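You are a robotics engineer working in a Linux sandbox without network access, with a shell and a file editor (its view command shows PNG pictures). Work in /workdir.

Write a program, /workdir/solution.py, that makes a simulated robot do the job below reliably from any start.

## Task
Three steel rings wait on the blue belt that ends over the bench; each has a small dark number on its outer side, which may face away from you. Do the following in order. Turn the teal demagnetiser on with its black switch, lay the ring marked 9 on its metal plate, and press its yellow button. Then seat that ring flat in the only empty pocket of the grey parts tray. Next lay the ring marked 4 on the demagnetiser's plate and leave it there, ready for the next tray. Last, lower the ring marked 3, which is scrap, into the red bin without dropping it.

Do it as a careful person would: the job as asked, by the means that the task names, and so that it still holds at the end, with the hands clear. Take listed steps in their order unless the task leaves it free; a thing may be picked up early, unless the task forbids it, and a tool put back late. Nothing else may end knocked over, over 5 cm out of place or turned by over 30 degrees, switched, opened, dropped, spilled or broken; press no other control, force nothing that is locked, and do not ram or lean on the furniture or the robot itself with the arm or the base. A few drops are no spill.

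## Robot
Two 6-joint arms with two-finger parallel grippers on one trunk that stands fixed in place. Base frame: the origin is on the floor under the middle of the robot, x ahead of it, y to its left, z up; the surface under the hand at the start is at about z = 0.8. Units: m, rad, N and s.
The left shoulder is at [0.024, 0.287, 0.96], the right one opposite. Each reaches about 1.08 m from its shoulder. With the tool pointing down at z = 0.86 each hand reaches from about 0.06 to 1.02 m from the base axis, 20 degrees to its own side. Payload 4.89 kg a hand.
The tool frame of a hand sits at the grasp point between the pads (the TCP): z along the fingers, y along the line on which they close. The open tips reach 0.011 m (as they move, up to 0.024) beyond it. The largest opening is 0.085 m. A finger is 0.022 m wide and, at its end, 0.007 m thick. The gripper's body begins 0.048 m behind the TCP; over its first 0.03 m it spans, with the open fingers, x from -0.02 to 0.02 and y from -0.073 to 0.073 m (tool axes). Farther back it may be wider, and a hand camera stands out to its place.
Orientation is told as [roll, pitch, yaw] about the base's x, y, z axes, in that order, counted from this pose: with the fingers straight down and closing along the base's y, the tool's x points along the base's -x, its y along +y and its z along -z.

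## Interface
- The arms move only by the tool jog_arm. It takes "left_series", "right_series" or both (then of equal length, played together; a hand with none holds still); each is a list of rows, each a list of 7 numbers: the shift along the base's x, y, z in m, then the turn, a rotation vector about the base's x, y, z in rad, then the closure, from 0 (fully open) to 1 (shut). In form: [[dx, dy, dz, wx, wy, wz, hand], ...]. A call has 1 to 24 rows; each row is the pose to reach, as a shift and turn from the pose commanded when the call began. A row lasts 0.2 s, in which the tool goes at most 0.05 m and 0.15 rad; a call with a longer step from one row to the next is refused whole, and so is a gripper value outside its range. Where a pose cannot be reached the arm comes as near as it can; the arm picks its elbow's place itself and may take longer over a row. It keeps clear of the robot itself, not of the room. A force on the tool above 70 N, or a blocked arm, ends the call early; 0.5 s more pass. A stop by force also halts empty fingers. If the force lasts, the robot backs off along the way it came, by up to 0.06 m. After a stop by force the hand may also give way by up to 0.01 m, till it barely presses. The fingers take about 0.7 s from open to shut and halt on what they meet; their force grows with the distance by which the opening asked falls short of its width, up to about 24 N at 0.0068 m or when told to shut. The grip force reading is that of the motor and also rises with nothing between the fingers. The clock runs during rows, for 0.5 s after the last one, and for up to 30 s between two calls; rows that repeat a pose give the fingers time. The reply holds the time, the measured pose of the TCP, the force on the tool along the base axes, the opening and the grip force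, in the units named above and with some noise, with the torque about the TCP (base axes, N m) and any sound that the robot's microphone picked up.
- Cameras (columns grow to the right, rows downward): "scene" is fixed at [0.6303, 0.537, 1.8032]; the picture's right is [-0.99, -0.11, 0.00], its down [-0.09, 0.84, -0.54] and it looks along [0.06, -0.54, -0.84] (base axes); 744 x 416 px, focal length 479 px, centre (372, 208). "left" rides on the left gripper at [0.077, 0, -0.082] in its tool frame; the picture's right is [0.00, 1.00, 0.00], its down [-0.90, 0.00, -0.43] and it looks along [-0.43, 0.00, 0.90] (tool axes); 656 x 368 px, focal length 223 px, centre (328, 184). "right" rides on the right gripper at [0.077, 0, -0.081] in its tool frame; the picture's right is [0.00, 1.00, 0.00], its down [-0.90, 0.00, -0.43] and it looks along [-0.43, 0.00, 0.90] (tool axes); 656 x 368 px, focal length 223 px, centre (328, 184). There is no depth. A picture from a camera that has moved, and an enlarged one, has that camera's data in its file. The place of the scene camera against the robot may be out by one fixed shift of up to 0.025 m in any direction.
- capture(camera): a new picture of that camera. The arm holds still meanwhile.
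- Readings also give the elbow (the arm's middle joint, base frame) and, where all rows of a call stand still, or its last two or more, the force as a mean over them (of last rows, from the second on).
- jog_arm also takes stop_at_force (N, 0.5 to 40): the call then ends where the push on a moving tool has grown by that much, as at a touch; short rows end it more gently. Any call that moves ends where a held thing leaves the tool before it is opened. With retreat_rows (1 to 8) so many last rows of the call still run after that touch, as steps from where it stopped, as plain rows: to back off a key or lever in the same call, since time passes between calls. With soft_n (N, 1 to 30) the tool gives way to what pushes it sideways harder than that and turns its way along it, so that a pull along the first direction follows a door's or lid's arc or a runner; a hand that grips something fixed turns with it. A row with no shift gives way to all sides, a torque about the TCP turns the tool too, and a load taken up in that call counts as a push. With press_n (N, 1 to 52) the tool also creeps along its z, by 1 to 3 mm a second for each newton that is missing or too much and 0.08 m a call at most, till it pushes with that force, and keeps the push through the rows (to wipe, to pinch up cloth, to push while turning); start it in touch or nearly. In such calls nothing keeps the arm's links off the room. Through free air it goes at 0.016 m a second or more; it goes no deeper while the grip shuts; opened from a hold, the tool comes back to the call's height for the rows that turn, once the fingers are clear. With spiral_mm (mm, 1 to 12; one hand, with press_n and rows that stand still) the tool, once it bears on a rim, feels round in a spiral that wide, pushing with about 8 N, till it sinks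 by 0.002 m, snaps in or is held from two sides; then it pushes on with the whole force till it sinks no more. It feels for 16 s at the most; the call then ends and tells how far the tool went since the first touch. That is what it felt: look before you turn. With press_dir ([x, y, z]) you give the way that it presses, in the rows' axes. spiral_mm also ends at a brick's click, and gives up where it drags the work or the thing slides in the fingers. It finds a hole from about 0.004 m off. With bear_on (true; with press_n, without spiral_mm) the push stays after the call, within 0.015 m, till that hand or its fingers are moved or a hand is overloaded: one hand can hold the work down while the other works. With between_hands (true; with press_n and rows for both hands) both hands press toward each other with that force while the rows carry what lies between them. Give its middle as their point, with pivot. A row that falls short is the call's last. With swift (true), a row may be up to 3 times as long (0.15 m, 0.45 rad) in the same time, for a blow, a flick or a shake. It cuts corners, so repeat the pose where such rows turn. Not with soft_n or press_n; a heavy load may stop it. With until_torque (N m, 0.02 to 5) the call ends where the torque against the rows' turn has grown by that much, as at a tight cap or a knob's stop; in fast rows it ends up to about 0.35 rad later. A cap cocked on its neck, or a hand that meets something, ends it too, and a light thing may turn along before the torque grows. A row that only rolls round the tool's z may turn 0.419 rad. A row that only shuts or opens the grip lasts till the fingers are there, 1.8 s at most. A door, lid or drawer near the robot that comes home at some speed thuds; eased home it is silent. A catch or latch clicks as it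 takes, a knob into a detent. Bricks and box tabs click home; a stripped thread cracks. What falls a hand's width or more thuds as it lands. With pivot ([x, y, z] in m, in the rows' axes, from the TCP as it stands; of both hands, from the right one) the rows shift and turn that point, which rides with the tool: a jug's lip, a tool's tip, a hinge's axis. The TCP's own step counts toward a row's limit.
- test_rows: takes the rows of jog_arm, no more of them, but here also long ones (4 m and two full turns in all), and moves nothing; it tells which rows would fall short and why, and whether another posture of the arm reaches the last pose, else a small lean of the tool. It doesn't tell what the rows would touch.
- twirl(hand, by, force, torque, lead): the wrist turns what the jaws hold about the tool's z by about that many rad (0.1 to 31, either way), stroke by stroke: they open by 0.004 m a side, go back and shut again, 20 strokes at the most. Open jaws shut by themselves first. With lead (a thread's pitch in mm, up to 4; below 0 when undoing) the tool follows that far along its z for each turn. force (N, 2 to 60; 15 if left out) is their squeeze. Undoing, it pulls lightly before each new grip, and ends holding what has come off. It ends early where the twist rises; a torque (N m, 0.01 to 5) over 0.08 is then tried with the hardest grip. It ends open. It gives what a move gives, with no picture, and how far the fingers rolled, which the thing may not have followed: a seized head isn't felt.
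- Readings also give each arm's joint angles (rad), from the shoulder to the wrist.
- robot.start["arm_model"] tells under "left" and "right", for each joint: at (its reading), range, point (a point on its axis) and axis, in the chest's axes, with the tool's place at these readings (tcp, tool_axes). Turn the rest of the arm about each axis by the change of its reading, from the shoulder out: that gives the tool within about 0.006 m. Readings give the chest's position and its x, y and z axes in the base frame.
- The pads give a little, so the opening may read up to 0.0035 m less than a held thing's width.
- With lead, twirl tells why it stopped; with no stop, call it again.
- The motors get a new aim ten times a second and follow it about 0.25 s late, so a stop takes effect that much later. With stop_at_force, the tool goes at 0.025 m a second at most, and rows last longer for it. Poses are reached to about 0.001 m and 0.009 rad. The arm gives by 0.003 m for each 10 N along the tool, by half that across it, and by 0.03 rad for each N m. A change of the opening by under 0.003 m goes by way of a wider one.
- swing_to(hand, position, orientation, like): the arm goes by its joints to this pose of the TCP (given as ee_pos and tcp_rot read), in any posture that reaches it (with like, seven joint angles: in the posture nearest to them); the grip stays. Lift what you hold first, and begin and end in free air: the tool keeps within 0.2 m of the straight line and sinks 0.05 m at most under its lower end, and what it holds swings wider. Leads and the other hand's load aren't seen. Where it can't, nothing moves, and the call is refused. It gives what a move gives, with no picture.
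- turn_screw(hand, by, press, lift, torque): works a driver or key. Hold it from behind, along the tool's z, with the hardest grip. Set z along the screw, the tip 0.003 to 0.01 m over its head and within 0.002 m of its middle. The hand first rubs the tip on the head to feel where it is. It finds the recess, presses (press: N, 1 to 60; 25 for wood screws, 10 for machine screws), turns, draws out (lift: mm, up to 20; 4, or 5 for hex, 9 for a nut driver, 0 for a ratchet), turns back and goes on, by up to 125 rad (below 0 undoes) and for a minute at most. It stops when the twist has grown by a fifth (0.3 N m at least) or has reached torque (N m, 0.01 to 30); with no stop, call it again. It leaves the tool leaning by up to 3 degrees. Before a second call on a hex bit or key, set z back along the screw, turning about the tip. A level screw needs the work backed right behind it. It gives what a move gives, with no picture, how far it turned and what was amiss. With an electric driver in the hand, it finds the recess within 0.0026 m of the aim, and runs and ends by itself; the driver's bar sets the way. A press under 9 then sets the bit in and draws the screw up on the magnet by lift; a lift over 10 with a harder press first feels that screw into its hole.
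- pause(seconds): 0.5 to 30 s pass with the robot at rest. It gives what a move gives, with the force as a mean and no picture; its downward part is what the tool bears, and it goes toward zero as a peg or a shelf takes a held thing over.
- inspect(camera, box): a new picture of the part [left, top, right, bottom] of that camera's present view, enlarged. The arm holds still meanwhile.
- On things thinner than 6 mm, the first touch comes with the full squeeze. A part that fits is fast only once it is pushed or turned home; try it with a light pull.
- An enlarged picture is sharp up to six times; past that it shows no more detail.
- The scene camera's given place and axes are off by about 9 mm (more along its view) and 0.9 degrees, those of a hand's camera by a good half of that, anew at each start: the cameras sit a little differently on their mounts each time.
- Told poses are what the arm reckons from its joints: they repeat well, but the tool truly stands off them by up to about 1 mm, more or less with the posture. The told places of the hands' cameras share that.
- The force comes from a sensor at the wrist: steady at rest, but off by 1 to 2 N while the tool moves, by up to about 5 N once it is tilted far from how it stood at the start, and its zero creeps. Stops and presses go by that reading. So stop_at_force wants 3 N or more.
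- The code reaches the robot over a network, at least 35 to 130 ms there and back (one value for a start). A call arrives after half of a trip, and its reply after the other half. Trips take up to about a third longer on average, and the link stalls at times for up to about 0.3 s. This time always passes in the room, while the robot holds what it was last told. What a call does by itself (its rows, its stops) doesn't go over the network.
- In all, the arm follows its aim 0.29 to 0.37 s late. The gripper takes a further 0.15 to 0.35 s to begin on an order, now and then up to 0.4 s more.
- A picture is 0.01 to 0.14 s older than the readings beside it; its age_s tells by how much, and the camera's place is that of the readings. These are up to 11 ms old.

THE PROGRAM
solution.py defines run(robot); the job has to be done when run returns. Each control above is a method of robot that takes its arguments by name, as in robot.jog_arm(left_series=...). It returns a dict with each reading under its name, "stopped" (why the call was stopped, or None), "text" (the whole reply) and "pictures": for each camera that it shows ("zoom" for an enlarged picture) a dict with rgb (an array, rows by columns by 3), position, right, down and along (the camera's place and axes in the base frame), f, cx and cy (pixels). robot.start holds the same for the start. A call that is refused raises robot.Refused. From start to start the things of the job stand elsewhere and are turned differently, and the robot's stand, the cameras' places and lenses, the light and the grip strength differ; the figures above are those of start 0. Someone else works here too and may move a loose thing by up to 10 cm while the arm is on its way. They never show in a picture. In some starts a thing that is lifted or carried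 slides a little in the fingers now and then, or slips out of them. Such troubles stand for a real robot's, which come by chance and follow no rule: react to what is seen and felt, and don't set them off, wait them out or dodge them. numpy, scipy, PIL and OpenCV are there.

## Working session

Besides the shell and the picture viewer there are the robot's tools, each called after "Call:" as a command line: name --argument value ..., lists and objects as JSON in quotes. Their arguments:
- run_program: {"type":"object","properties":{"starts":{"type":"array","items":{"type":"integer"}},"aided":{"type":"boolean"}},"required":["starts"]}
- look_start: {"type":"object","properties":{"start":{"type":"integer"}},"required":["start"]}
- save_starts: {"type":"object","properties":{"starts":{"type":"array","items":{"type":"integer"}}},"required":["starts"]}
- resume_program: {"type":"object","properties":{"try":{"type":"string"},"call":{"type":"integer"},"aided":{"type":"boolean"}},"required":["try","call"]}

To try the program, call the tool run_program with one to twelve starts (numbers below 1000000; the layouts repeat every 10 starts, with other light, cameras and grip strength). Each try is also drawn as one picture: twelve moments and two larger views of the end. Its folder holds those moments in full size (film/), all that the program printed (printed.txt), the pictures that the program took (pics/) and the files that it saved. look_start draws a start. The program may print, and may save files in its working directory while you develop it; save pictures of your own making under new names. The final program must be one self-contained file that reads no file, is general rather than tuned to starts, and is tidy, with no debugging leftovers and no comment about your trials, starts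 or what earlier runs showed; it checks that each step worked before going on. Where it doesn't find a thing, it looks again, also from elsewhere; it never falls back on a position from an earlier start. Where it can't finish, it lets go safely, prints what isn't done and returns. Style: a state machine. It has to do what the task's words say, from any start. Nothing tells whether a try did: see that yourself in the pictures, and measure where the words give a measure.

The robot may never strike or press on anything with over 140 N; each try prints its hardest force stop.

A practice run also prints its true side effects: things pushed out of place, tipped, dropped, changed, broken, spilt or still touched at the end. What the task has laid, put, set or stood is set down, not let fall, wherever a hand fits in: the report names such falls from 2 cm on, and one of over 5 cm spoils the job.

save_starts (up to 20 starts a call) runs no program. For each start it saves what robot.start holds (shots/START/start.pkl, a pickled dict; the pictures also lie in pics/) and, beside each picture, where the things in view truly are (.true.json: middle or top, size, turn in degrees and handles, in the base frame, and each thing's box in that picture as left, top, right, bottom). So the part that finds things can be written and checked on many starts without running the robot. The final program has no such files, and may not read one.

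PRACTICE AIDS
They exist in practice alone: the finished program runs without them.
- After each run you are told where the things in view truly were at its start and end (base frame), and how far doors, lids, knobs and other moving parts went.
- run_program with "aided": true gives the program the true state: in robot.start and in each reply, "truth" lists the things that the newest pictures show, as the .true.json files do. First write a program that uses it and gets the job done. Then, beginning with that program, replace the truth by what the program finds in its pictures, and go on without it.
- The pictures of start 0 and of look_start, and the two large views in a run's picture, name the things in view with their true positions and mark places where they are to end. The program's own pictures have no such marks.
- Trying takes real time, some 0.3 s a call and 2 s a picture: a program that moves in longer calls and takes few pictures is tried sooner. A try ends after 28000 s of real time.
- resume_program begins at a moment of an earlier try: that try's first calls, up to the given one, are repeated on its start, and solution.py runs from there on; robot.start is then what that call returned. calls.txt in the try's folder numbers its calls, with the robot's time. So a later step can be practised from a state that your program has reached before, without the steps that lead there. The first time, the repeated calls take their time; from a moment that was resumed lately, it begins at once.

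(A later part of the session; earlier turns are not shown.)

Call:
run_program --starts '[0,15,20,21,22,23,24,25,26,27,28,29]'

```text
start 0: the program ran to its end; ended at 408 s after 258 calls; force stops 0; side effects: none; picture: runs/010_start0/film.png
truly, at the start (base frame, m): demagnetiser switch middle [0.822, 0.33, 0.862], turned to 0.0 degrees (shut 0.0, open 60.0); steel ring middle [1.081, -0.205, 0.893], turned 83.0 degrees; demagnetiser plate top [0.82, 0.2, 0.85], turned -90.0 degrees; demagnetiser pulse button middle [0.768, 0.318, 0.856], slid to -0.0 (shut 0.0, open 0.004); third tray pocket top [0.559, 0.157, 0.805], turned -90.0 degrees; steel ring middle [0.745, -0.216, 0.893], turned 111.0 degrees; steel ring middle [0.581, -0.218, 0.893], turned 106.0 degrees; reject bin top [0.323, -0.296, 0.804], turned -154.0 degrees; reject bin middle [0.323, -0.296, 0.862], turned -154.0 degrees; steel ring middle [0.559, 0.25, 0.818], turned -90.0 degrees
truly, at the end (base frame, m): demagnetiser switch middle [0.822, 0.33, 0.862], turned to 60.0 degrees (shut 0.0, open 60.0); steel ring middle [0.559, 0.157, 0.818], turned 132.0 degrees; demagnetiser plate top [0.82, 0.2, 0.85], turned -90.0 degrees; demagnetiser pulse button middle [0.768, 0.318, 0.856], slid to -0.0 (shut 0.0, open 0.004); third tray pocket top [0.559, 0.157, 0.805], turned -90.0 degrees; steel ring middle [0.82, 0.201, 0.863], turned 111.0 degrees; steel ring middle [0.305, -0.303, 0.817], turned 106.0 degrees; reject bin top [0.323, -0.296, 0.804], turned -154.0 degrees; steel ring middle [0.559, 0.343, 0.818], turned -90.0 degrees; bench scale middle [0.61, 0.52, 0.809], turned -90.0 degrees; reject bin middle [0.323, -0.296, 0.862], turned -154.0 degrees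; steel ring middle [0.652, 0.343, 0.818], turned -39.0 degrees; height gauge lever middle [0.648, -0.693, 0.938], turned to -0.0 degrees (shut 0.0, open 60.0); steel ring middle [0.559, 0.25, 0.818], turned -90.0 degrees; parts tray middle [0.605, 0.25, 0.809], turned -90.0 degrees; steel ring middle [0.652, 0.25, 0.818], turned -22.0 degrees
truly, parts that move: demagnetiser switch turns from 0 (shut) to 60 (open) degrees: 0 at the start, 0 to 60 on the way, 60 at the end; demagnetiser pulse button slides from 0 (shut) to 4 (open) mm: -0 at the start, -0 to 3.3 on the way, -0 at the end; height gauge lever turns from 0 (shut) to 60 (open) degrees: -0 at the start, -0 to -0 on the way, -0 at the end; gauge platen slides from 0 (shut) to 55 (open) mm: -0 at the start, -0 to -0 on the way, -0 at the end; height gauge zero button slides from 0 (shut) to 4 (open) mm: -0 at the start, -0 to -0 on the way, -0 at the end; bench scale tare button slides from 0 (shut) to 2 (open) mm: -0 at the start, -0 to -0 on the way, -0 at the end; ramp roller turns from 0 (shut) to 360 (open) degrees: 0 at the start, 0 to 0 on the way, 0 at the end; ramp roller turns from 0 (shut) to 360 (open) degrees: 0 at the start, 0 to 0 on the way, 0 at the end
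lay_second_ring: ring 4 is not where it was
lay_second_ring: ring 4 is not where it was
lay_second_ring: ring 4 is not where it was
lay_second_ring: ring 4 is not where it was
The job is done.

start 15: the program ran to its end; ended at 299 s after 195 calls; force stops 0; side effects: none; picture: runs/010_start15/film.png
truly, at the start (base frame, m): demagnetiser switch middle [0.872, 0.23, 0.862], turned to 0.0 degrees (shut 0.0, open 60.0); steel ring middle [0.973, -0.292, 0.893], turned 124.0 degrees; demagnetiser plate top [0.87, 0.1, 0.85], turned -90.0 degrees; demagnetiser pulse button middle [0.818, 0.218, 0.856], slid to -0.0 (shut 0.0, open 0.004); third tray pocket top [0.609, 0.057, 0.805], turned -90.0 degrees; steel ring middle [0.81, -0.289, 0.893], turned 99.0 degrees; steel ring middle [0.617, -0.308, 0.893], turned 31.0 degrees; reject bin top [0.378, -0.469, 0.804], turned 46.0 degrees; steel ring middle [0.609, 0.243, 0.818], turned -90.0 degrees; steel ring middle [0.609, 0.15, 0.818], turned -90.0 degrees; steel ring middle [0.702, 0.243, 0.818], turned -39.0 degrees; parts tray middle [0.655, 0.15, 0.809], turned -90.0 degrees; steel ring middle [0.702, 0.15, 0.818], turned -22.0 degrees; bench scale tare button middle [0.574, 0.365, 0.819], slid to -0.0 (shut 0.0, open 0.002); steel ring middle [0.702, 0.057, 0.818], turned -90.0 degrees; bench scale middle [0.66, 0.42, 0.809], turned -90.0 degrees
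truly, at the end (base frame, m): demagnetiser switch middle [0.872, 0.23, 0.862], turned to 60.0 degrees (shut 0.0, open 60.0); steel ring middle [0.609, 0.057, 0.818], turned 124.0 degrees; demagnetiser plate top [0.87, 0.1, 0.85], turned -90.0 degrees; demagnetiser pulse button middle [0.818, 0.218, 0.856], slid to -0.0 (shut 0.0, open 0.004); third tray pocket top [0.609, 0.057, 0.805], turned -90.0 degrees; steel ring middle [0.871, 0.099, 0.863], turned 99.0 degrees; steel ring middle [0.365, -0.484, 0.817], turned 37.0 degrees; reject bin top [0.378, -0.469, 0.804], turned 46.0 degrees; reject bin middle [0.378, -0.469, 0.862], turned 46.0 degrees; bench scale tare button middle [0.574, 0.365, 0.819], slid to -0.0 (shut 0.0, open 0.002); bench scale middle [0.66, 0.42, 0.809], turned -90.0 degrees; steel ring middle [0.609, 0.243, 0.818], turned -90.0 degrees; steel ring middle [0.702, 0.243, 0.818], turned -39.0 degrees; steel ring middle [0.609, 0.15, 0.818], turned -90.0 degrees
truly, parts that move: demagnetiser switch turns from 0 (shut) to 60 (open) degrees: 0 at the start, 0 to 60 on the way, 60 at the end; demagnetiser pulse button slides from 0 (shut) to 4 (open) mm: -0 at the start, -0 to 3.4 on the way, -0 at the end; bench scale tare button slides from 0 (shut) to 2 (open) mm: -0 at the start, -0 to -0 on the way, -0 at the end; ramp roller turns from 0 (shut) to 360 (open) degrees: 0 at the start, 0 to 0 on the way, 0 at the end; ramp roller turns from 0 (shut) to 360 (open) degrees: 0 at the start, 0 to 0 on the way, 0 at the end; ramp roller turns from 0 (shut) to 360 (open) degrees: 0 at the start, 0 to 0 on the way, 0 at the end; ramp roller turns from 0 (shut) to 360 (open) degrees: 0 at the start, 0 to 0 on the way, 0 at the end; ramp roller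 turns from 0 (shut) to 360 (open) degrees: 0 at the start, 0 to 0 on the way, 0 at the end
The job is done.

start 20: the program ran to its end; ended at 306 s after 190 calls; force stops 0; side effects: none; picture: runs/010_start20/film.png
truly, at the start (base frame, m): demagnetiser switch middle [0.822, 0.33, 0.862], turned to 0.0 degrees (shut 0.0, open 60.0); steel ring middle [1.081, -0.205, 0.893], turned 83.0 degrees; demagnetiser plate top [0.82, 0.2, 0.85], turned -90.0 degrees; demagnetiser pulse button middle [0.768, 0.318, 0.856], slid to -0.0 (shut 0.0, open 0.004); third tray pocket top [0.559, 0.157, 0.805], turned -90.0 degrees; steel ring middle [0.745, -0.216, 0.893], turned 111.0 degrees; steel ring middle [0.581, -0.218, 0.893], turned 106.0 degrees; reject bin top [0.323, -0.296, 0.804], turned -154.0 degrees; steel ring middle [0.559, 0.25, 0.818], turned -90.0 degrees; steel ring middle [0.559, 0.343, 0.818], turned -90.0 degrees; steel ring middle [0.652, 0.25, 0.818], turned -22.0 degrees; steel ring middle [0.652, 0.343, 0.818], turned -39.0 degrees; parts tray middle [0.605, 0.25, 0.809], turned -90.0 degrees; steel ring middle [0.652, 0.157, 0.818], turned -90.0 degrees; bench scale tare button middle [0.524, 0.465, 0.819], slid to -0.0 (shut 0.0, open 0.002); bench scale middle [0.61, 0.52, 0.809], turned -90.0 degrees
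truly, at the end (base frame, m): demagnetiser switch middle [0.822, 0.33, 0.862], turned to 60.0 degrees (shut 0.0, open 60.0); steel ring middle [0.559, 0.157, 0.818], turned 132.0 degrees; demagnetiser plate top [0.82, 0.2, 0.85], turned -90.0 degrees; demagnetiser pulse button middle [0.768, 0.318, 0.856], slid to -0.0 (shut 0.0, open 0.004); third tray pocket top [0.559, 0.157, 0.805], turned -90.0 degrees; steel ring middle [0.82, 0.201, 0.863], turned 111.0 degrees; steel ring middle [0.305, -0.304, 0.817], turned 106.0 degrees; reject bin top [0.323, -0.296, 0.804], turned -154.0 degrees; steel ring middle [0.559, 0.343, 0.818], turned -90.0 degrees; bench scale middle [0.61, 0.52, 0.809], turned -90.0 degrees; height gauge lever middle [0.648, -0.693, 0.938], turned to -0.0 degrees (shut 0.0, open 60.0); reject bin middle [0.323, -0.296, 0.862], turned -154.0 degrees; steel ring middle [0.652, 0.343, 0.818], turned -39.0 degrees; steel ring middle [0.559, 0.25, 0.818], turned -90.0 degrees; parts tray middle [0.605, 0.25, 0.809], turned -90.0 degrees; steel ring middle [0.652, 0.25, 0.818], turned -22.0 degrees
truly, parts that move: demagnetiser switch turns from 0 (shut) to 60 (open) degrees: 0 at the start, 0 to 60 on the way, 60 at the end; demagnetiser pulse button slides from 0 (shut) to 4 (open) mm: -0 at the start, -0 to 3.4 on the way, -0 at the end; bench scale tare button slides from 0 (shut) to 2 (open) mm: -0 at the start, -0 to -0 on the way, -0 at the end; height gauge lever turns from 0 (shut) to 60 (open) degrees: -0 at the start, -0 to -0 on the way, -0 at the end; ramp roller turns from 0 (shut) to 360 (open) degrees: 0 at the start, 0 to 0 on the way, 0 at the end; ramp roller turns from 0 (shut) to 360 (open) degrees: 0 at the start, 0 to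 0 on the way, 0 at the end; ramp roller turns from 0 (shut) to 360 (open) degrees: 0 at the start, 0 to 0 on the way, 0 at the end; ramp roller turns from 0 (shut) to 360 (open) degrees: 0 at the start, 0 to 0 on the way, 0 at the end
The job is done.

start 21: the program ran to its end; ended at 302 s after 189 calls; force stops 0; side effects: none; picture: runs/010_start21/film.png
truly, at the start (base frame, m): demagnetiser switch middle [0.822, 0.23, 0.862], turned to 0.0 degrees (shut 0.0, open 60.0); steel ring middle [0.872, -0.29, 0.893], turned -146.0 degrees; demagnetiser plate top [0.82, 0.1, 0.85], turned -90.0 degrees; demagnetiser pulse button middle [0.768, 0.218, 0.856], slid to -0.0 (shut 0.0, open 0.004); third tray pocket top [0.559, 0.057, 0.805], turned -90.0 degrees; steel ring middle [0.752, -0.339, 0.893], turned 88.0 degrees; steel ring middle [0.649, -0.325, 0.893], turned -169.0 degrees; reject bin top [0.333, -0.416, 0.804], turned -158.0 degrees; reject bin middle [0.333, -0.416, 0.862], turned -158.0 degrees; steel ring middle [0.559, 0.15, 0.818], turned -90.0 degrees; steel ring middle [0.559, 0.243, 0.818], turned -90.0 degrees; parts tray middle [0.605, 0.15, 0.809], turned -90.0 degrees; steel ring middle [0.652, 0.15, 0.818], turned -22.0 degrees; steel ring middle [0.652, 0.057, 0.818], turned -90.0 degrees; steel ring middle [0.652, 0.243, 0.818], turned -39.0 degrees
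truly, at the end (base frame, m): demagnetiser switch middle [0.822, 0.23, 0.862], turned to 60.0 degrees (shut 0.0, open 60.0); steel ring middle [0.559, 0.057, 0.818], turned -146.0 degrees; demagnetiser plate top [0.82, 0.1, 0.85], turned -90.0 degrees; demagnetiser pulse button middle [0.768, 0.218, 0.856], slid to -0.0 (shut 0.0, open 0.004); third tray pocket top [0.559, 0.057, 0.805], turned -90.0 degrees; steel ring middle [0.82, 0.101, 0.863], turned 88.0 degrees; steel ring middle [0.316, -0.421, 0.817], turned -167.0 degrees; reject bin top [0.333, -0.416, 0.804], turned -158.0 degrees; reject bin middle [0.333, -0.416, 0.862], turned -158.0 degrees; bench scale middle [0.61, 0.42, 0.809], turned -90.0 degrees; steel ring middle [0.559, 0.243, 0.818], turned -90.0 degrees; steel ring middle [0.652, 0.243, 0.818], turned -39.0 degrees; steel ring middle [0.559, 0.15, 0.818], turned -90.0 degrees; spray bottle trigger middle [0.883, 0.596, 1.025], turned to -0.0 degrees (shut 0.0, open 20.0)
truly, parts that move: demagnetiser switch turns from 0 (shut) to 60 (open) degrees: 0 at the start, 0 to 60 on the way, 60 at the end; demagnetiser pulse button slides from 0 (shut) to 4 (open) mm: -0 at the start, -0 to 3.5 on the way, -0 at the end; bench scale tare button slides from 0 (shut) to 2 (open) mm: -0 at the start, -0 to -0 on the way, -0 at the end; spray bottle trigger turns from 0 (shut) to 20 (open) degrees: -0 at the start, -0 to -0 on the way, -0 at the end; ramp roller turns from 0 (shut) to 360 (open) degrees: 0 at the start, 0 to 0 on the way, 0 at the end; ramp roller turns from 0 (shut) to 360 (open) degrees: 0 at the start, 0 to 0 on the way, 0 at the end; ramp roller turns from 0 (shut) to 360 (open) degrees: 0 at the start, 0 to 0 on the way, 0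 at the end; ramp roller turns from 0 (shut) to 360 (open) degrees: 0 at the start, 0 to 0 on the way, 0 at the end
The job is done.

start 22: the program ran to its end; ended at 313 s after 190 calls; force stops 0; side effects: none; picture: runs/010_start22/film.png
truly, at the start (base frame, m): demagnetiser switch middle [0.772, 0.28, 0.862], turned to 0.0 degrees (shut 0.0, open 60.0); steel ring middle [1.107, -0.283, 0.893], turned 177.0 degrees; demagnetiser plate top [0.77, 0.15, 0.85], turned -90.0 degrees; demagnetiser pulse button middle [0.718, 0.268, 0.856], slid to -0.0 (shut 0.0, open 0.004); third tray pocket top [0.509, 0.107, 0.805], turned -90.0 degrees; steel ring middle [0.679, -0.269, 0.893], turned -86.0 degrees; steel ring middle [0.504, -0.257, 0.893], turned -167.0 degrees; reject bin top [0.314, -0.358, 0.804], turned 170.0 degrees; steel ring middle [0.602, 0.2, 0.818], turned -22.0 degrees; steel ring middle [0.509, 0.2, 0.818], turned -90.0 degrees; parts tray middle [0.555, 0.2, 0.809], turned -90.0 degrees; steel ring middle [0.602, 0.293, 0.818], turned -39.0 degrees; steel ring middle [0.602, 0.107, 0.818], turned -90.0 degrees; steel ring middle [0.509, 0.293, 0.818], turned -90.0 degrees; bench scale tare button middle [0.474, 0.415, 0.819], slid to -0.0 (shut 0.0, open 0.002); bench scale middle [0.56, 0.47, 0.809], turned -90.0 degrees
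truly, at the end (base frame, m): demagnetiser switch middle [0.772, 0.28, 0.862], turned to 60.0 degrees (shut 0.0, open 60.0); steel ring middle [0.51, 0.106, 0.818], turned -112.0 degrees; demagnetiser plate top [0.77, 0.15, 0.85], turned -90.0 degrees; demagnetiser pulse button middle [0.718, 0.268, 0.856], slid to -0.0 (shut 0.0, open 0.004); third tray pocket top [0.509, 0.107, 0.805], turned -90.0 degrees; steel ring middle [0.769, 0.147, 0.863], turned -86.0 degrees; steel ring middle [0.298, -0.353, 0.817], turned -166.0 degrees; reject bin top [0.314, -0.358, 0.804], turned 170.0 degrees; bench scale tare button middle [0.474, 0.415, 0.819], slid to -0.0 (shut 0.0, open 0.002); bench scale middle [0.56, 0.47, 0.809], turned -90.0 degrees; steel ring middle [0.509, 0.293, 0.818], turned -90.0 degrees; reject bin middle [0.314, -0.358, 0.862], turned 170.0 degrees; steel ring middle [0.602, 0.293, 0.818], turned -39.0 degrees; height gauge lever middle [0.598, -0.743, 0.938], turned to -0.0 degrees (shut 0.0, open 60.0); steel ring middle [0.509, 0.2, 0.818], turned -90.0 degrees; steel ring middle [0.602, 0.2, 0.818], turned -22.0 degrees
truly, parts that move: demagnetiser switch turns from 0 (shut) to 60 (open) degrees: 0 at the start, 0 to 60 on the way, 60 at the end; demagnetiser pulse button slides from 0 (shut) to 4 (open) mm: -0 at the start, -0 to 3.4 on the way, -0 at the end; bench scale tare button slides from 0 (shut) to 2 (open) mm: -0 at the start, -0 to -0 on the way, -0 at the end; height gauge lever turns from 0 (shut) to 60 (open) degrees: -0 at the start, -0 to -0 on the way, -0 at the end; ramp roller turns from 0 (shut) to 360 (open) degrees: 0 at the start, 0 to 0 on the way, 0 at the end; ramp roller turns from 0 (shut) to 360 (open) degrees: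 0 at the start, 0 to 0 on the way, 0 at the end; ramp roller turns from 0 (shut) to 360 (open) degrees: 0 at the start, 0 to 0 on the way, 0 at the end; ramp roller turns from 0 (shut) to 360 (open) degrees: 0 at the start, 0 to 0 on the way, 0 at the end
The job is done.

start 23: the program ran to its end; ended at 297 s after 187 calls; force stops 0; side effects: none; picture: runs/010_start23/film.png
truly, at the start (base frame, m): demagnetiser switch middle [0.822, 0.23, 0.862], turned to 0.0 degrees (shut 0.0, open 60.0); steel ring middle [0.862, -0.298, 0.893], turned -127.0 degrees; demagnetiser plate top [0.82, 0.1, 0.85], turned -90.0 degrees; demagnetiser pulse button middle [0.768, 0.218, 0.856], slid to -0.0 (shut 0.0, open 0.004); third tray pocket top [0.559, 0.057, 0.805], turned -90.0 degrees; steel ring middle [0.73, -0.294, 0.893], turned 31.0 degrees; steel ring middle [0.57, -0.285, 0.893], turned 101.0 degrees; reject bin top [0.331, -0.288, 0.804], turned 165.0 degrees; reject bin middle [0.331, -0.288, 0.862], turned 165.0 degrees
truly, at the end (base frame, m): demagnetiser switch middle [0.822, 0.23, 0.862], turned to 60.0 degrees (shut 0.0, open 60.0); steel ring middle [0.558, 0.057, 0.818], turned -127.0 degrees; demagnetiser plate top [0.82, 0.1, 0.85], turned -90.0 degrees; demagnetiser pulse button middle [0.768, 0.218, 0.856], slid to -0.0 (shut 0.0, open 0.004); third tray pocket top [0.559, 0.057, 0.805], turned -90.0 degrees; steel ring middle [0.82, 0.1, 0.863], turned 30.0 degrees; steel ring middle [0.313, -0.283, 0.817], turned 106.0 degrees; reject bin top [0.331, -0.288, 0.804], turned 165.0 degrees; bench scale tare button middle [0.524, 0.365, 0.819], slid to -0.0 (shut 0.0, open 0.002); bench scale middle [0.61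, 0.42, 0.809], turned -90.0 degrees; reject bin middle [0.331, -0.288, 0.862], turned 165.0 degrees; steel ring middle [0.559, 0.243, 0.818], turned -90.0 degrees; steel ring middle [0.652, 0.243, 0.818], turned -39.0 degrees; steel ring middle [0.559, 0.15, 0.818], turned -90.0 degrees
truly, parts that move: demagnetiser switch turns from 0 (shut) to 60 (open) degrees: 0 at the start, 0 to 60 on the way, 60 at the end; demagnetiser pulse button slides from 0 (shut) to 4 (open) mm: -0 at the start, -0 to 3.4 on the way, -0 at the end; bench scale tare button slides from 0 (shut) to 2 (open) mm: -0 at the start, -0 to -0 on the way, -0 at the end; gauge block drawer slides from 0 (shut) to 360 (open) mm: 0 at the start, 0 to 0 on the way, 0 at the end; ramp roller turns from 0 (shut) to 360 (open) degrees: 0 at the start, 0 to 0 on the way, 0 at the end; ramp roller turns from 0 (shut) to 360 (open) degrees: 0 at the start, 0 to 0 on the way, 0 at the end; ramp roller turns from 0 (shut) to 360 (open) degrees: 0 at the start, 0 to 0 on the way, 0 at the end; ramp roller turns from 0 (shut) to 360 (open) degrees: 0 at the start, 0 to 0 on the way, 0 at the end
The job is done.

start 24: the program ran to its end; ended at 323 s after 193 calls; force stops 0; side effects: none; picture: runs/010_start24/film.png
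truly, at the start (base frame, m): demagnetiser switch middle [0.822, 0.23, 0.862], turned to 0.0 degrees (shut 0.0, open 60.0); steel ring middle [1.05, -0.312, 0.893], turned 53.0 degrees; demagnetiser plate top [0.82, 0.1, 0.85], turned -90.0 degrees; demagnetiser pulse button middle [0.768, 0.218, 0.856], slid to -0.0 (shut 0.0, open 0.004); third tray pocket top [0.559, 0.057, 0.805], turned -90.0 degrees; steel ring middle [0.78, -0.314, 0.893], turned -98.0 degrees; steel ring middle [0.561, -0.291, 0.893], turned -56.0 degrees; reject bin top [0.336, -0.42, 0.804], turned -134.0 degrees; steel ring middle [0.559, 0.243, 0.818], turned -90.0 degrees; steel ring middle [0.559, 0.15, 0.818], turned -90.0 degrees; steel ring middle [0.652, 0.243, 0.818], turned -39.0 degrees; steel ring middle [0.652, 0.15, 0.818], turned -22.0 degrees; parts tray middle [0.605, 0.15, 0.809], turned -90.0 degrees; bench scale tare button middle [0.524, 0.365, 0.819], slid to -0.0 (shut 0.0, open 0.002); steel ring middle [0.652, 0.057, 0.818], turned -90.0 degrees; reject bin middle [0.336, -0.42, 0.862], turned -134.0 degrees
truly, at the end (base frame, m): demagnetiser switch middle [0.822, 0.23, 0.862], turned to 60.0 degrees (shut 0.0, open 60.0); steel ring middle [0.56, 0.057, 0.818], turned 74.0 degrees; demagnetiser plate top [0.82, 0.1, 0.85], turned -90.0 degrees; demagnetiser pulse button middle [0.768, 0.218, 0.856], slid to -0.0 (shut 0.0, open 0.004); third tray pocket top [0.559, 0.057, 0.805], turned -90.0 degrees; steel ring middle [0.821, 0.1, 0.863], turned -97.0 degrees; steel ring middle [0.323, -0.434, 0.817], turned 21.0 degrees; reject bin top [0.336, -0.42, 0.804], turned -134.0 degrees; reject bin middle [0.336, -0.42, 0.862], turned -134.0 degrees; bench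 scale middle [0.61, 0.42, 0.809], turned -90.0 degrees; steel ring middle [0.559, 0.243, 0.818], turned -90.0 degrees; steel ring middle [0.652, 0.243, 0.818], turned -39.0 degrees; steel ring middle [0.559, 0.15, 0.818], turned -90.0 degrees
truly, parts that move: demagnetiser switch turns from 0 (shut) to 60 (open) degrees: 0 at the start, 0 to 60 on the way, 60 at the end; demagnetiser pulse button slides from 0 (shut) to 4 (open) mm: -0 at the start, -0 to 3.5 on the way, -0 at the end; bench scale tare button slides from 0 (shut) to 2 (open) mm: -0 at the start, -0 to -0 on the way, -0 at the end; ramp roller turns from 0 (shut) to 360 (open) degrees: 0 at the start, 0 to 0 on the way, 0 at the end; ramp roller turns from 0 (shut) to 360 (open) degrees: 0 at the start, 0 to 0 on the way, 0 at the end; ramp roller turns from 0 (shut) to 360 (open) degrees: 0 at the start, 0 to 0 on the way, 0 at the end; ramp roller turns from 0 (shut) to 360 (open) degrees: 0 at the start, 0 to 0 on the way, 0 at the end; ramp roller turns from 0 (shut) to 360 (open) degrees: 0 at the start, 0 to 0 on the way, 0 at the end
lay_second_ring: ring 4 is not where it was
The job is done.

start 25: the program ran to its end; ended at 297 s after 197 calls; force stops 0; side effects: none; picture: runs/010_start25/film.png
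truly, at the start (base frame, m): demagnetiser switch middle [0.872, 0.23, 0.862], turned to 0.0 degrees (shut 0.0, open 60.0); steel ring middle [0.973, -0.292, 0.893], turned 124.0 degrees; demagnetiser plate top [0.87, 0.1, 0.85], turned -90.0 degrees; demagnetiser pulse button middle [0.818, 0.218, 0.856], slid to -0.0 (shut 0.0, open 0.004); third tray pocket top [0.609, 0.057, 0.805], turned -90.0 degrees; steel ring middle [0.81, -0.289, 0.893], turned 99.0 degrees; steel ring middle [0.617, -0.308, 0.893], turned 31.0 degrees; reject bin top [0.378, -0.469, 0.804], turned 46.0 degrees; steel ring middle [0.609, 0.15, 0.818], turned -90.0 degrees; steel ring middle [0.609, 0.243, 0.818], turned -90.0 degrees; parts tray middle [0.655, 0.15, 0.809], turned -90.0 degrees; steel ring middle [0.702, 0.15, 0.818], turned -22.0 degrees; steel ring middle [0.702, 0.243, 0.818], turned -39.0 degrees; bench scale tare button middle [0.574, 0.365, 0.819], slid to -0.0 (shut 0.0, open 0.002); steel ring middle [0.702, 0.057, 0.818], turned -90.0 degrees; bench scale middle [0.66, 0.42, 0.809], turned -90.0 degrees
truly, at the end (base frame, m): demagnetiser switch middle [0.872, 0.23, 0.862], turned to 60.0 degrees (shut 0.0, open 60.0); steel ring middle [0.609, 0.057, 0.818], turned 124.0 degrees; demagnetiser plate top [0.87, 0.1, 0.85], turned -90.0 degrees; demagnetiser pulse button middle [0.818, 0.218, 0.856], slid to -0.0 (shut 0.0, open 0.004); third tray pocket top [0.609, 0.057, 0.805], turned -90.0 degrees; steel ring middle [0.871, 0.101, 0.863], turned 104.0 degrees; steel ring middle [0.365, -0.484, 0.817], turned 38.0 degrees; reject bin top [0.378, -0.469, 0.804], turned 46.0 degrees; reject bin middle [0.378, -0.469, 0.862], turned 46.0 degrees; bench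 scale middle [0.66, 0.42, 0.809], turned -90.0 degrees; steel ring middle [0.609, 0.243, 0.818], turned -90.0 degrees; steel ring middle [0.702, 0.243, 0.818], turned -39.0 degrees; steel ring middle [0.609, 0.15, 0.818], turned -90.0 degrees
truly, parts that move: demagnetiser switch turns from 0 (shut) to 60 (open) degrees: 0 at the start, 0 to 60 on the way, 60 at the end; demagnetiser pulse button slides from 0 (shut) to 4 (open) mm: -0 at the start, -0 to 3.6 on the way, -0 at the end; bench scale tare button slides from 0 (shut) to 2 (open) mm: -0 at the start, -0 to -0 on the way, -0 at the end; ramp roller turns from 0 (shut) to 360 (open) degrees: 0 at the start, 0 to 0 on the way, 0 at the end; ramp roller turns from 0 (shut) to 360 (open) degrees: 0 at the start, 0 to 0 on the way, 0 at the end; ramp roller turns from 0 (shut) to 360 (open) degrees: 0 at the start, 0 to 0 on the way, 0 at the end; ramp roller turns from 0 (shut) to 360 (open) degrees: 0 at the start, 0 to 0 on the way, 0 at the end; ramp roller turns from 0 (shut) to 360 (open) degrees: 0 at the start, 0 to 0 on the way, 0 at the end
The job is done.

start 26: the program ran to its end; ended at 321 s after 202 calls; force stops 0; side effects: none; picture: runs/010_start26/film.png
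truly, at the start (base frame, m): demagnetiser switch middle [0.822, 0.28, 0.862], turned to 0.0 degrees (shut 0.0, open 60.0); steel ring middle [1.032, -0.273, 0.893], turned -2.0 degrees; demagnetiser plate top [0.82, 0.15, 0.85], turned -90.0 degrees; demagnetiser pulse button middle [0.768, 0.268, 0.856], slid to -0.0 (shut 0.0, open 0.004); third tray pocket top [0.559, 0.107, 0.805], turned -90.0 degrees; steel ring middle [0.793, -0.256, 0.893], turned 120.0 degrees; steel ring middle [0.576, -0.253, 0.893], turned 77.0 degrees; reject bin top [0.331, -0.436, 0.804], turned 82.0 degrees; steel ring middle [0.559, 0.2, 0.818], turned -90.0 degrees; steel ring middle [0.559, 0.293, 0.818], turned -90.0 degrees; parts tray middle [0.605, 0.2, 0.809], turned -90.0 degrees; steel ring middle [0.652, 0.2, 0.818], turned -22.0 degrees; steel ring middle [0.652, 0.293, 0.818], turned -39.0 degrees; bench scale tare button middle [0.524, 0.415, 0.819], slid to -0.0 (shut 0.0, open 0.002); steel ring middle [0.652, 0.107, 0.818], turned -90.0 degrees
truly, at the end (base frame, m): demagnetiser switch middle [0.822, 0.28, 0.862], turned to 60.0 degrees (shut 0.0, open 60.0); steel ring middle [0.557, 0.108, 0.818], turned 1.0 degrees; demagnetiser plate top [0.82, 0.15, 0.85], turned -90.0 degrees; demagnetiser pulse button middle [0.768, 0.268, 0.856], slid to -0.0 (shut 0.0, open 0.004); third tray pocket top [0.559, 0.107, 0.805], turned -90.0 degrees; steel ring middle [0.821, 0.151, 0.863], turned 120.0 degrees; steel ring middle [0.329, -0.455, 0.817], turned 99.0 degrees; reject bin top [0.331, -0.436, 0.804], turned 82.0 degrees; reject bin middle [0.331, -0.436, 0.862], turned 82.0 degrees; bench scale middle [0.61, 0.47, 0.809], turned -90.0 degrees; steel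 ring middle [0.559, 0.293, 0.818], turned -90.0 degrees; steel ring middle [0.652, 0.293, 0.818], turned -39.0 degrees; steel ring middle [0.559, 0.2, 0.818], turned -90.0 degrees; height gauge lever middle [0.648, -0.743, 0.938], turned to -0.0 degrees (shut 0.0, open 60.0); parts tray middle [0.605, 0.2, 0.809], turned -90.0 degrees; steel ring middle [0.652, 0.2, 0.818], turned -22.0 degrees
truly, parts that move: demagnetiser switch turns from 0 (shut) to 60 (open) degrees: 0 at the start, 0 to 60 on the way, 60 at the end; demagnetiser pulse button slides from 0 (shut) to 4 (open) mm: -0 at the start, -0 to 3.6 on the way, -0 at the end; bench scale tare button slides from 0 (shut) to 2 (open) mm: -0 at the start, -0 to -0 on the way, -0 at the end; height gauge lever turns from 0 (shut) to 60 (open) degrees: -0 at the start, -0 to -0 on the way, -0 at the end; spray bottle trigger turns from 0 (shut) to 20 (open) degrees: -0 at the start, -0 to -0 on the way, -0 at the end; ramp roller turns from 0 (shut) to 360 (open) degrees: 0 at the start, 0 to 0 on the way, 0 at the end; ramp roller turns from 0 (shut) to 360 (open) degrees: 0 at the start, 0 to 0 on the way, 0 at the end; ramp roller turns from 0 (shut) to 360 (open) degrees: 0 at the start, 0 to 0 on the way, 0 at the end
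seat_first_ring: ring 9 is not where it was
The job is done.

start 27: the program ran to its end; ended at 288 s after 189 calls; force stops 0; side effects: none; picture: runs/010_start27/film.png
truly, at the start (base frame, m): demagnetiser switch middle [0.822, 0.23, 0.862], turned to 0.0 degrees (shut 0.0, open 60.0); steel ring middle [0.896, -0.308, 0.893], turned -161.0 degrees; demagnetiser plate top [0.82, 0.1, 0.85], turned -90.0 degrees; demagnetiser pulse button middle [0.768, 0.218, 0.856], slid to -0.0 (shut 0.0, open 0.004); third tray pocket top [0.559, 0.057, 0.805], turned -90.0 degrees; steel ring middle [0.693, -0.319, 0.893], turned 118.0 degrees; steel ring middle [0.569, -0.331, 0.893], turned 5.0 degrees; reject bin top [0.329, -0.126, 0.804], turned 65.0 degrees; steel ring middle [0.559, 0.15, 0.818], turned -90.0 degrees; steel ring middle [0.559, 0.243, 0.818], turned -90.0 degrees; steel ring middle [0.652, 0.15, 0.818], turned -22.0 degrees; parts tray middle [0.605, 0.15, 0.809], turned -90.0 degrees; steel ring middle [0.652, 0.243, 0.818], turned -39.0 degrees; steel ring middle [0.652, 0.057, 0.818], turned -90.0 degrees; bench scale tare button middle [0.524, 0.365, 0.819], slid to -0.0 (shut 0.0, open 0.002); bench scale middle [0.61, 0.42, 0.809], turned -90.0 degrees
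truly, at the end (base frame, m): demagnetiser switch middle [0.822, 0.23, 0.862], turned to 60.0 degrees (shut 0.0, open 60.0); steel ring middle [0.559, 0.056, 0.818], turned -160.0 degrees; demagnetiser plate top [0.82, 0.1, 0.85], turned -90.0 degrees; demagnetiser pulse button middle [0.768, 0.218, 0.856], slid to -0.0 (shut 0.0, open 0.004); third tray pocket top [0.559, 0.057, 0.805], turned -90.0 degrees; steel ring middle [0.82, 0.101, 0.863], turned 118.0 degrees; steel ring middle [0.32, -0.143, 0.817], turned 23.0 degrees; reject bin top [0.329, -0.126, 0.804], turned 65.0 degrees; bench scale middle [0.61, 0.42, 0.809], turned -90.0 degrees; steel ring middle [0.559, 0.243, 0.818], turned -90.0 degrees; steel ring middle [0.652, 0.243, 0.818], turned -39.0 degrees; steel ring middle [0.559, 0.15, 0.818], turned -90.0 degrees
truly, parts that move: demagnetiser switch turns from 0 (shut) to 60 (open) degrees: 0 at the start, 0 to 60 on the way, 60 at the end; demagnetiser pulse button slides from 0 (shut) to 4 (open) mm: -0 at the start, -0 to 3.5 on the way, -0 at the end; bench scale tare button slides from 0 (shut) to 2 (open) mm: -0 at the start, -0 to -0 on the way, -0 at the end; ramp roller turns from 0 (shut) to 360 (open) degrees: 0 at the start, 0 to 0 on the way, 0 at the end; ramp roller turns from 0 (shut) to 360 (open) degrees: 0 at the start, 0 to 0 on the way, 0 at the end; ramp roller turns from 0 (shut) to 360 (open) degrees: 0 at the start, 0 to 0 on the way, 0 at the end; ramp roller turns from 0 (shut) to 360 (open) degrees: 0 at the start, 0 to 0 on the way, 0 at the end; ramp roller turns from 0 (shut) to 360 (open) degrees: 0 at the start, 0 to 0 on the way, 0 at the end
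The job is done.

start 28: the program ran to its end; ended at 301 s after 188 calls; force stops 0; side effects: none; picture: runs/010_start28/film.png
truly, at the start (base frame, m): demagnetiser switch middle [0.822, 0.23, 0.862], turned to 0.0 degrees (shut 0.0, open 60.0); steel ring middle [0.957, -0.334, 0.893], turned -5.0 degrees; demagnetiser plate top [0.82, 0.1, 0.85], turned -90.0 degrees; demagnetiser pulse button middle [0.768, 0.218, 0.856], slid to -0.0 (shut 0.0, open 0.004); third tray pocket top [0.559, 0.057, 0.805], turned -90.0 degrees; steel ring middle [0.723, -0.3, 0.893], turned 9.0 degrees; steel ring middle [0.607, -0.31, 0.893], turned -20.0 degrees; reject bin top [0.35, -0.224, 0.804], turned -52.0 degrees; steel ring middle [0.559, 0.243, 0.818], turned -90.0 degrees; steel ring middle [0.559, 0.15, 0.818], turned -90.0 degrees; steel ring middle [0.652, 0.243, 0.818], turned -39.0 degrees; parts tray middle [0.605, 0.15, 0.809], turned -90.0 degrees; steel ring middle [0.652, 0.15, 0.818], turned -22.0 degrees; bench scale tare button middle [0.524, 0.365, 0.819], slid to -0.0 (shut 0.0, open 0.002); steel ring middle [0.652, 0.057, 0.818], turned -90.0 degrees; reject bin middle [0.35, -0.224, 0.862], turned -52.0 degrees
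truly, at the end (base frame, m): demagnetiser switch middle [0.822, 0.23, 0.862], turned to 60.0 degrees (shut 0.0, open 60.0); steel ring middle [0.559, 0.057, 0.818], turned -5.0 degrees; demagnetiser plate top [0.82, 0.1, 0.85], turned -90.0 degrees; demagnetiser pulse button middle [0.768, 0.218, 0.856], slid to -0.0 (shut 0.0, open 0.004); third tray pocket top [0.559, 0.057, 0.805], turned -90.0 degrees; steel ring middle [0.821, 0.101, 0.863], turned 9.0 degrees; steel ring middle [0.338, -0.209, 0.817], turned -23.0 degrees; reject bin top [0.35, -0.224, 0.804], turned -52.0 degrees; bench scale tare button middle [0.524, 0.365, 0.819], slid to -0.0 (shut 0.0, open 0.002); bench scale middle [0.61, 0.42, 0.809], turned -90.0 degrees; steel ring middle [0.559, 0.243, 0.818], turned -90.0 degrees; reject bin middle [0.35, -0.224, 0.862], turned -52.0 degrees; steel ring middle [0.652, 0.243, 0.818], turned -39.0 degrees; steel ring middle [0.559, 0.15, 0.818], turned -90.0 degrees
truly, parts that move: demagnetiser switch turns from 0 (shut) to 60 (open) degrees: 0 at the start, 0 to 60 on the way, 60 at the end; demagnetiser pulse button slides from 0 (shut) to 4 (open) mm: -0 at the start, -0 to 3.5 on the way, -0 at the end; bench scale tare button slides from 0 (shut) to 2 (open) mm: -0 at the start, -0 to -0 on the way, -0 at the end; ramp roller turns from 0 (shut) to 360 (open) degrees: 0 at the start, 0 to 0 on the way, 0 at the end; ramp roller turns from 0 (shut) to 360 (open) degrees: 0 at the start, 0 to 0 on the way, 0 at the end; ramp roller turns from 0 (shut) to 360 (open) degrees: 0 at the start, 0 to 0 on the way, 0 at the end; ramp roller turns from 0 (shut) to 360 (open) degrees: 0 at the start, 0 to 0 on the way, 0 at the end; ramp roller turns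 from 0 (shut) to 360 (open) degrees: 0 at the start, 0 to 0 on the way, 0 at the end
The job is done.

start 29: the program ran to its end; ended at 296 s after 191 calls; force stops 0; side effects: none; picture: runs/010_start29/film.png
truly, at the start (base frame, m): demagnetiser switch middle [0.872, 0.28, 0.862], turned to 0.0 degrees (shut 0.0, open 60.0); steel ring middle [0.882, -0.241, 0.893], turned 104.0 degrees; demagnetiser plate top [0.87, 0.15, 0.85], turned -90.0 degrees; demagnetiser pulse button middle [0.818, 0.268, 0.856], slid to -0.0 (shut 0.0, open 0.004); third tray pocket top [0.609, 0.107, 0.805], turned -90.0 degrees; steel ring middle [0.745, -0.26, 0.893], turned -65.0 degrees; steel ring middle [0.657, -0.26, 0.893], turned -20.0 degrees; reject bin top [0.438, -0.181, 0.804], turned -19.0 degrees; steel ring middle [0.609, 0.2, 0.818], turned -90.0 degrees; steel ring middle [0.609, 0.293, 0.818], turned -90.0 degrees; parts tray middle [0.655, 0.2, 0.809], turned -90.0 degrees; steel ring middle [0.702, 0.2, 0.818], turned -22.0 degrees; bench scale tare button middle [0.574, 0.415, 0.819], slid to -0.0 (shut 0.0, open 0.002); steel ring middle [0.702, 0.293, 0.818], turned -39.0 degrees; steel ring middle [0.702, 0.107, 0.818], turned -90.0 degrees; reject bin middle [0.438, -0.181, 0.862], turned -19.0 degrees
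truly, at the end (base frame, m): demagnetiser switch middle [0.872, 0.28, 0.862], turned to 60.0 degrees (shut 0.0, open 60.0); steel ring middle [0.609, 0.108, 0.818], turned 104.0 degrees; demagnetiser plate top [0.87, 0.15, 0.85], turned -90.0 degrees; demagnetiser pulse button middle [0.818, 0.268, 0.856], slid to -0.0 (shut 0.0, open 0.004); third tray pocket top [0.609, 0.107, 0.805], turned -90.0 degrees; steel ring middle [0.871, 0.151, 0.863], turned -65.0 degrees; steel ring middle [0.421, -0.178, 0.817], turned -19.0 degrees; reject bin top [0.438, -0.181, 0.804], turned -19.0 degrees; bench scale tare button middle [0.574, 0.415, 0.819], slid to -0.0 (shut 0.0, open 0.002); steel ring middle [0.609, 0.293, 0.818], turned -90.0 degrees; bench scale middle [0.66, 0.47, 0.809], turned -90.0 degrees; reject bin middle [0.438, -0.181, 0.862], turned -19.0 degrees; steel ring middle [0.702, 0.293, 0.818], turned -39.0 degrees; steel ring middle [0.609, 0.2, 0.818], turned -90.0 degrees; height gauge lever middle [0.698, -0.743, 0.938], turned to -0.0 degrees (shut 0.0, open 60.0); parts tray middle [0.655, 0.2, 0.809], turned -90.0 degrees
truly, parts that move: demagnetiser switch turns from 0 (shut) to 60 (open) degrees: 0 at the start, 0 to 60 on the way, 60 at the end; demagnetiser pulse button slides from 0 (shut) to 4 (open) mm: -0 at the start, -0 to 3.2 on the way, -0 at the end; bench scale tare button slides from 0 (shut) to 2 (open) mm: -0 at the start, -0 to -0 on the way, -0 at the end; height gauge lever turns from 0 (shut) to 60 (open) degrees: -0 at the start, -0 to -0 on the way, -0 at the end; ramp roller turns from 0 (shut) to 360 (open) degrees: 0 at the start, 0 to 0 on the way, 0 at the end; ramp roller turns from 0 (shut) to 360 (open) degrees: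 0 at the start, 0 to 0 on the way, 0 at the end; ramp roller turns from 0 (shut) to 360 (open) degrees: 0 at the start, 0 to 0 on the way, 0 at the end; ramp roller turns from 0 (shut) to 360 (open) degrees: 0 at the start, 0 to 0 on the way, 0 at the end
The job is done.
```

```bash
cd /workdir && ls && wc -l src/*.py && cat mk.sh && ls runs | tail -20
```

```text
an1.py
an2.py
an3.py
an4.py
an5.py
an6.py
an7.pkl
an7.py
an8.py
an9.py
base.py
dbg.py
ed.py
ld.py
mk.sh
mont.py
pics
probe.py
runs
shots
slides.py
solution.py
src
start0
trace.txt
v
   84 src/10_head.py
   97 src/20_view.py
  178 src/30_ring.py
   80 src/35_digits.py
  262 src/40_things.py
  201 src/50_arm.py
  751 src/60_job.py
 1653 total
#!/bin/bash
cd /workdir; cat src/*.py > solution.py; [ "$1" = final ] || cat dbg.py >> solution.py; python3 -c "import solution"
009_start13
009_start15
009_start18
009_start19
009_start2
009_start4
009_start6
009_start7
010_start0
010_start15
010_start20
010_start21
010_start22
010_start23
010_start24
010_start25
010_start26
010_start27
010_start28
010_start29
```

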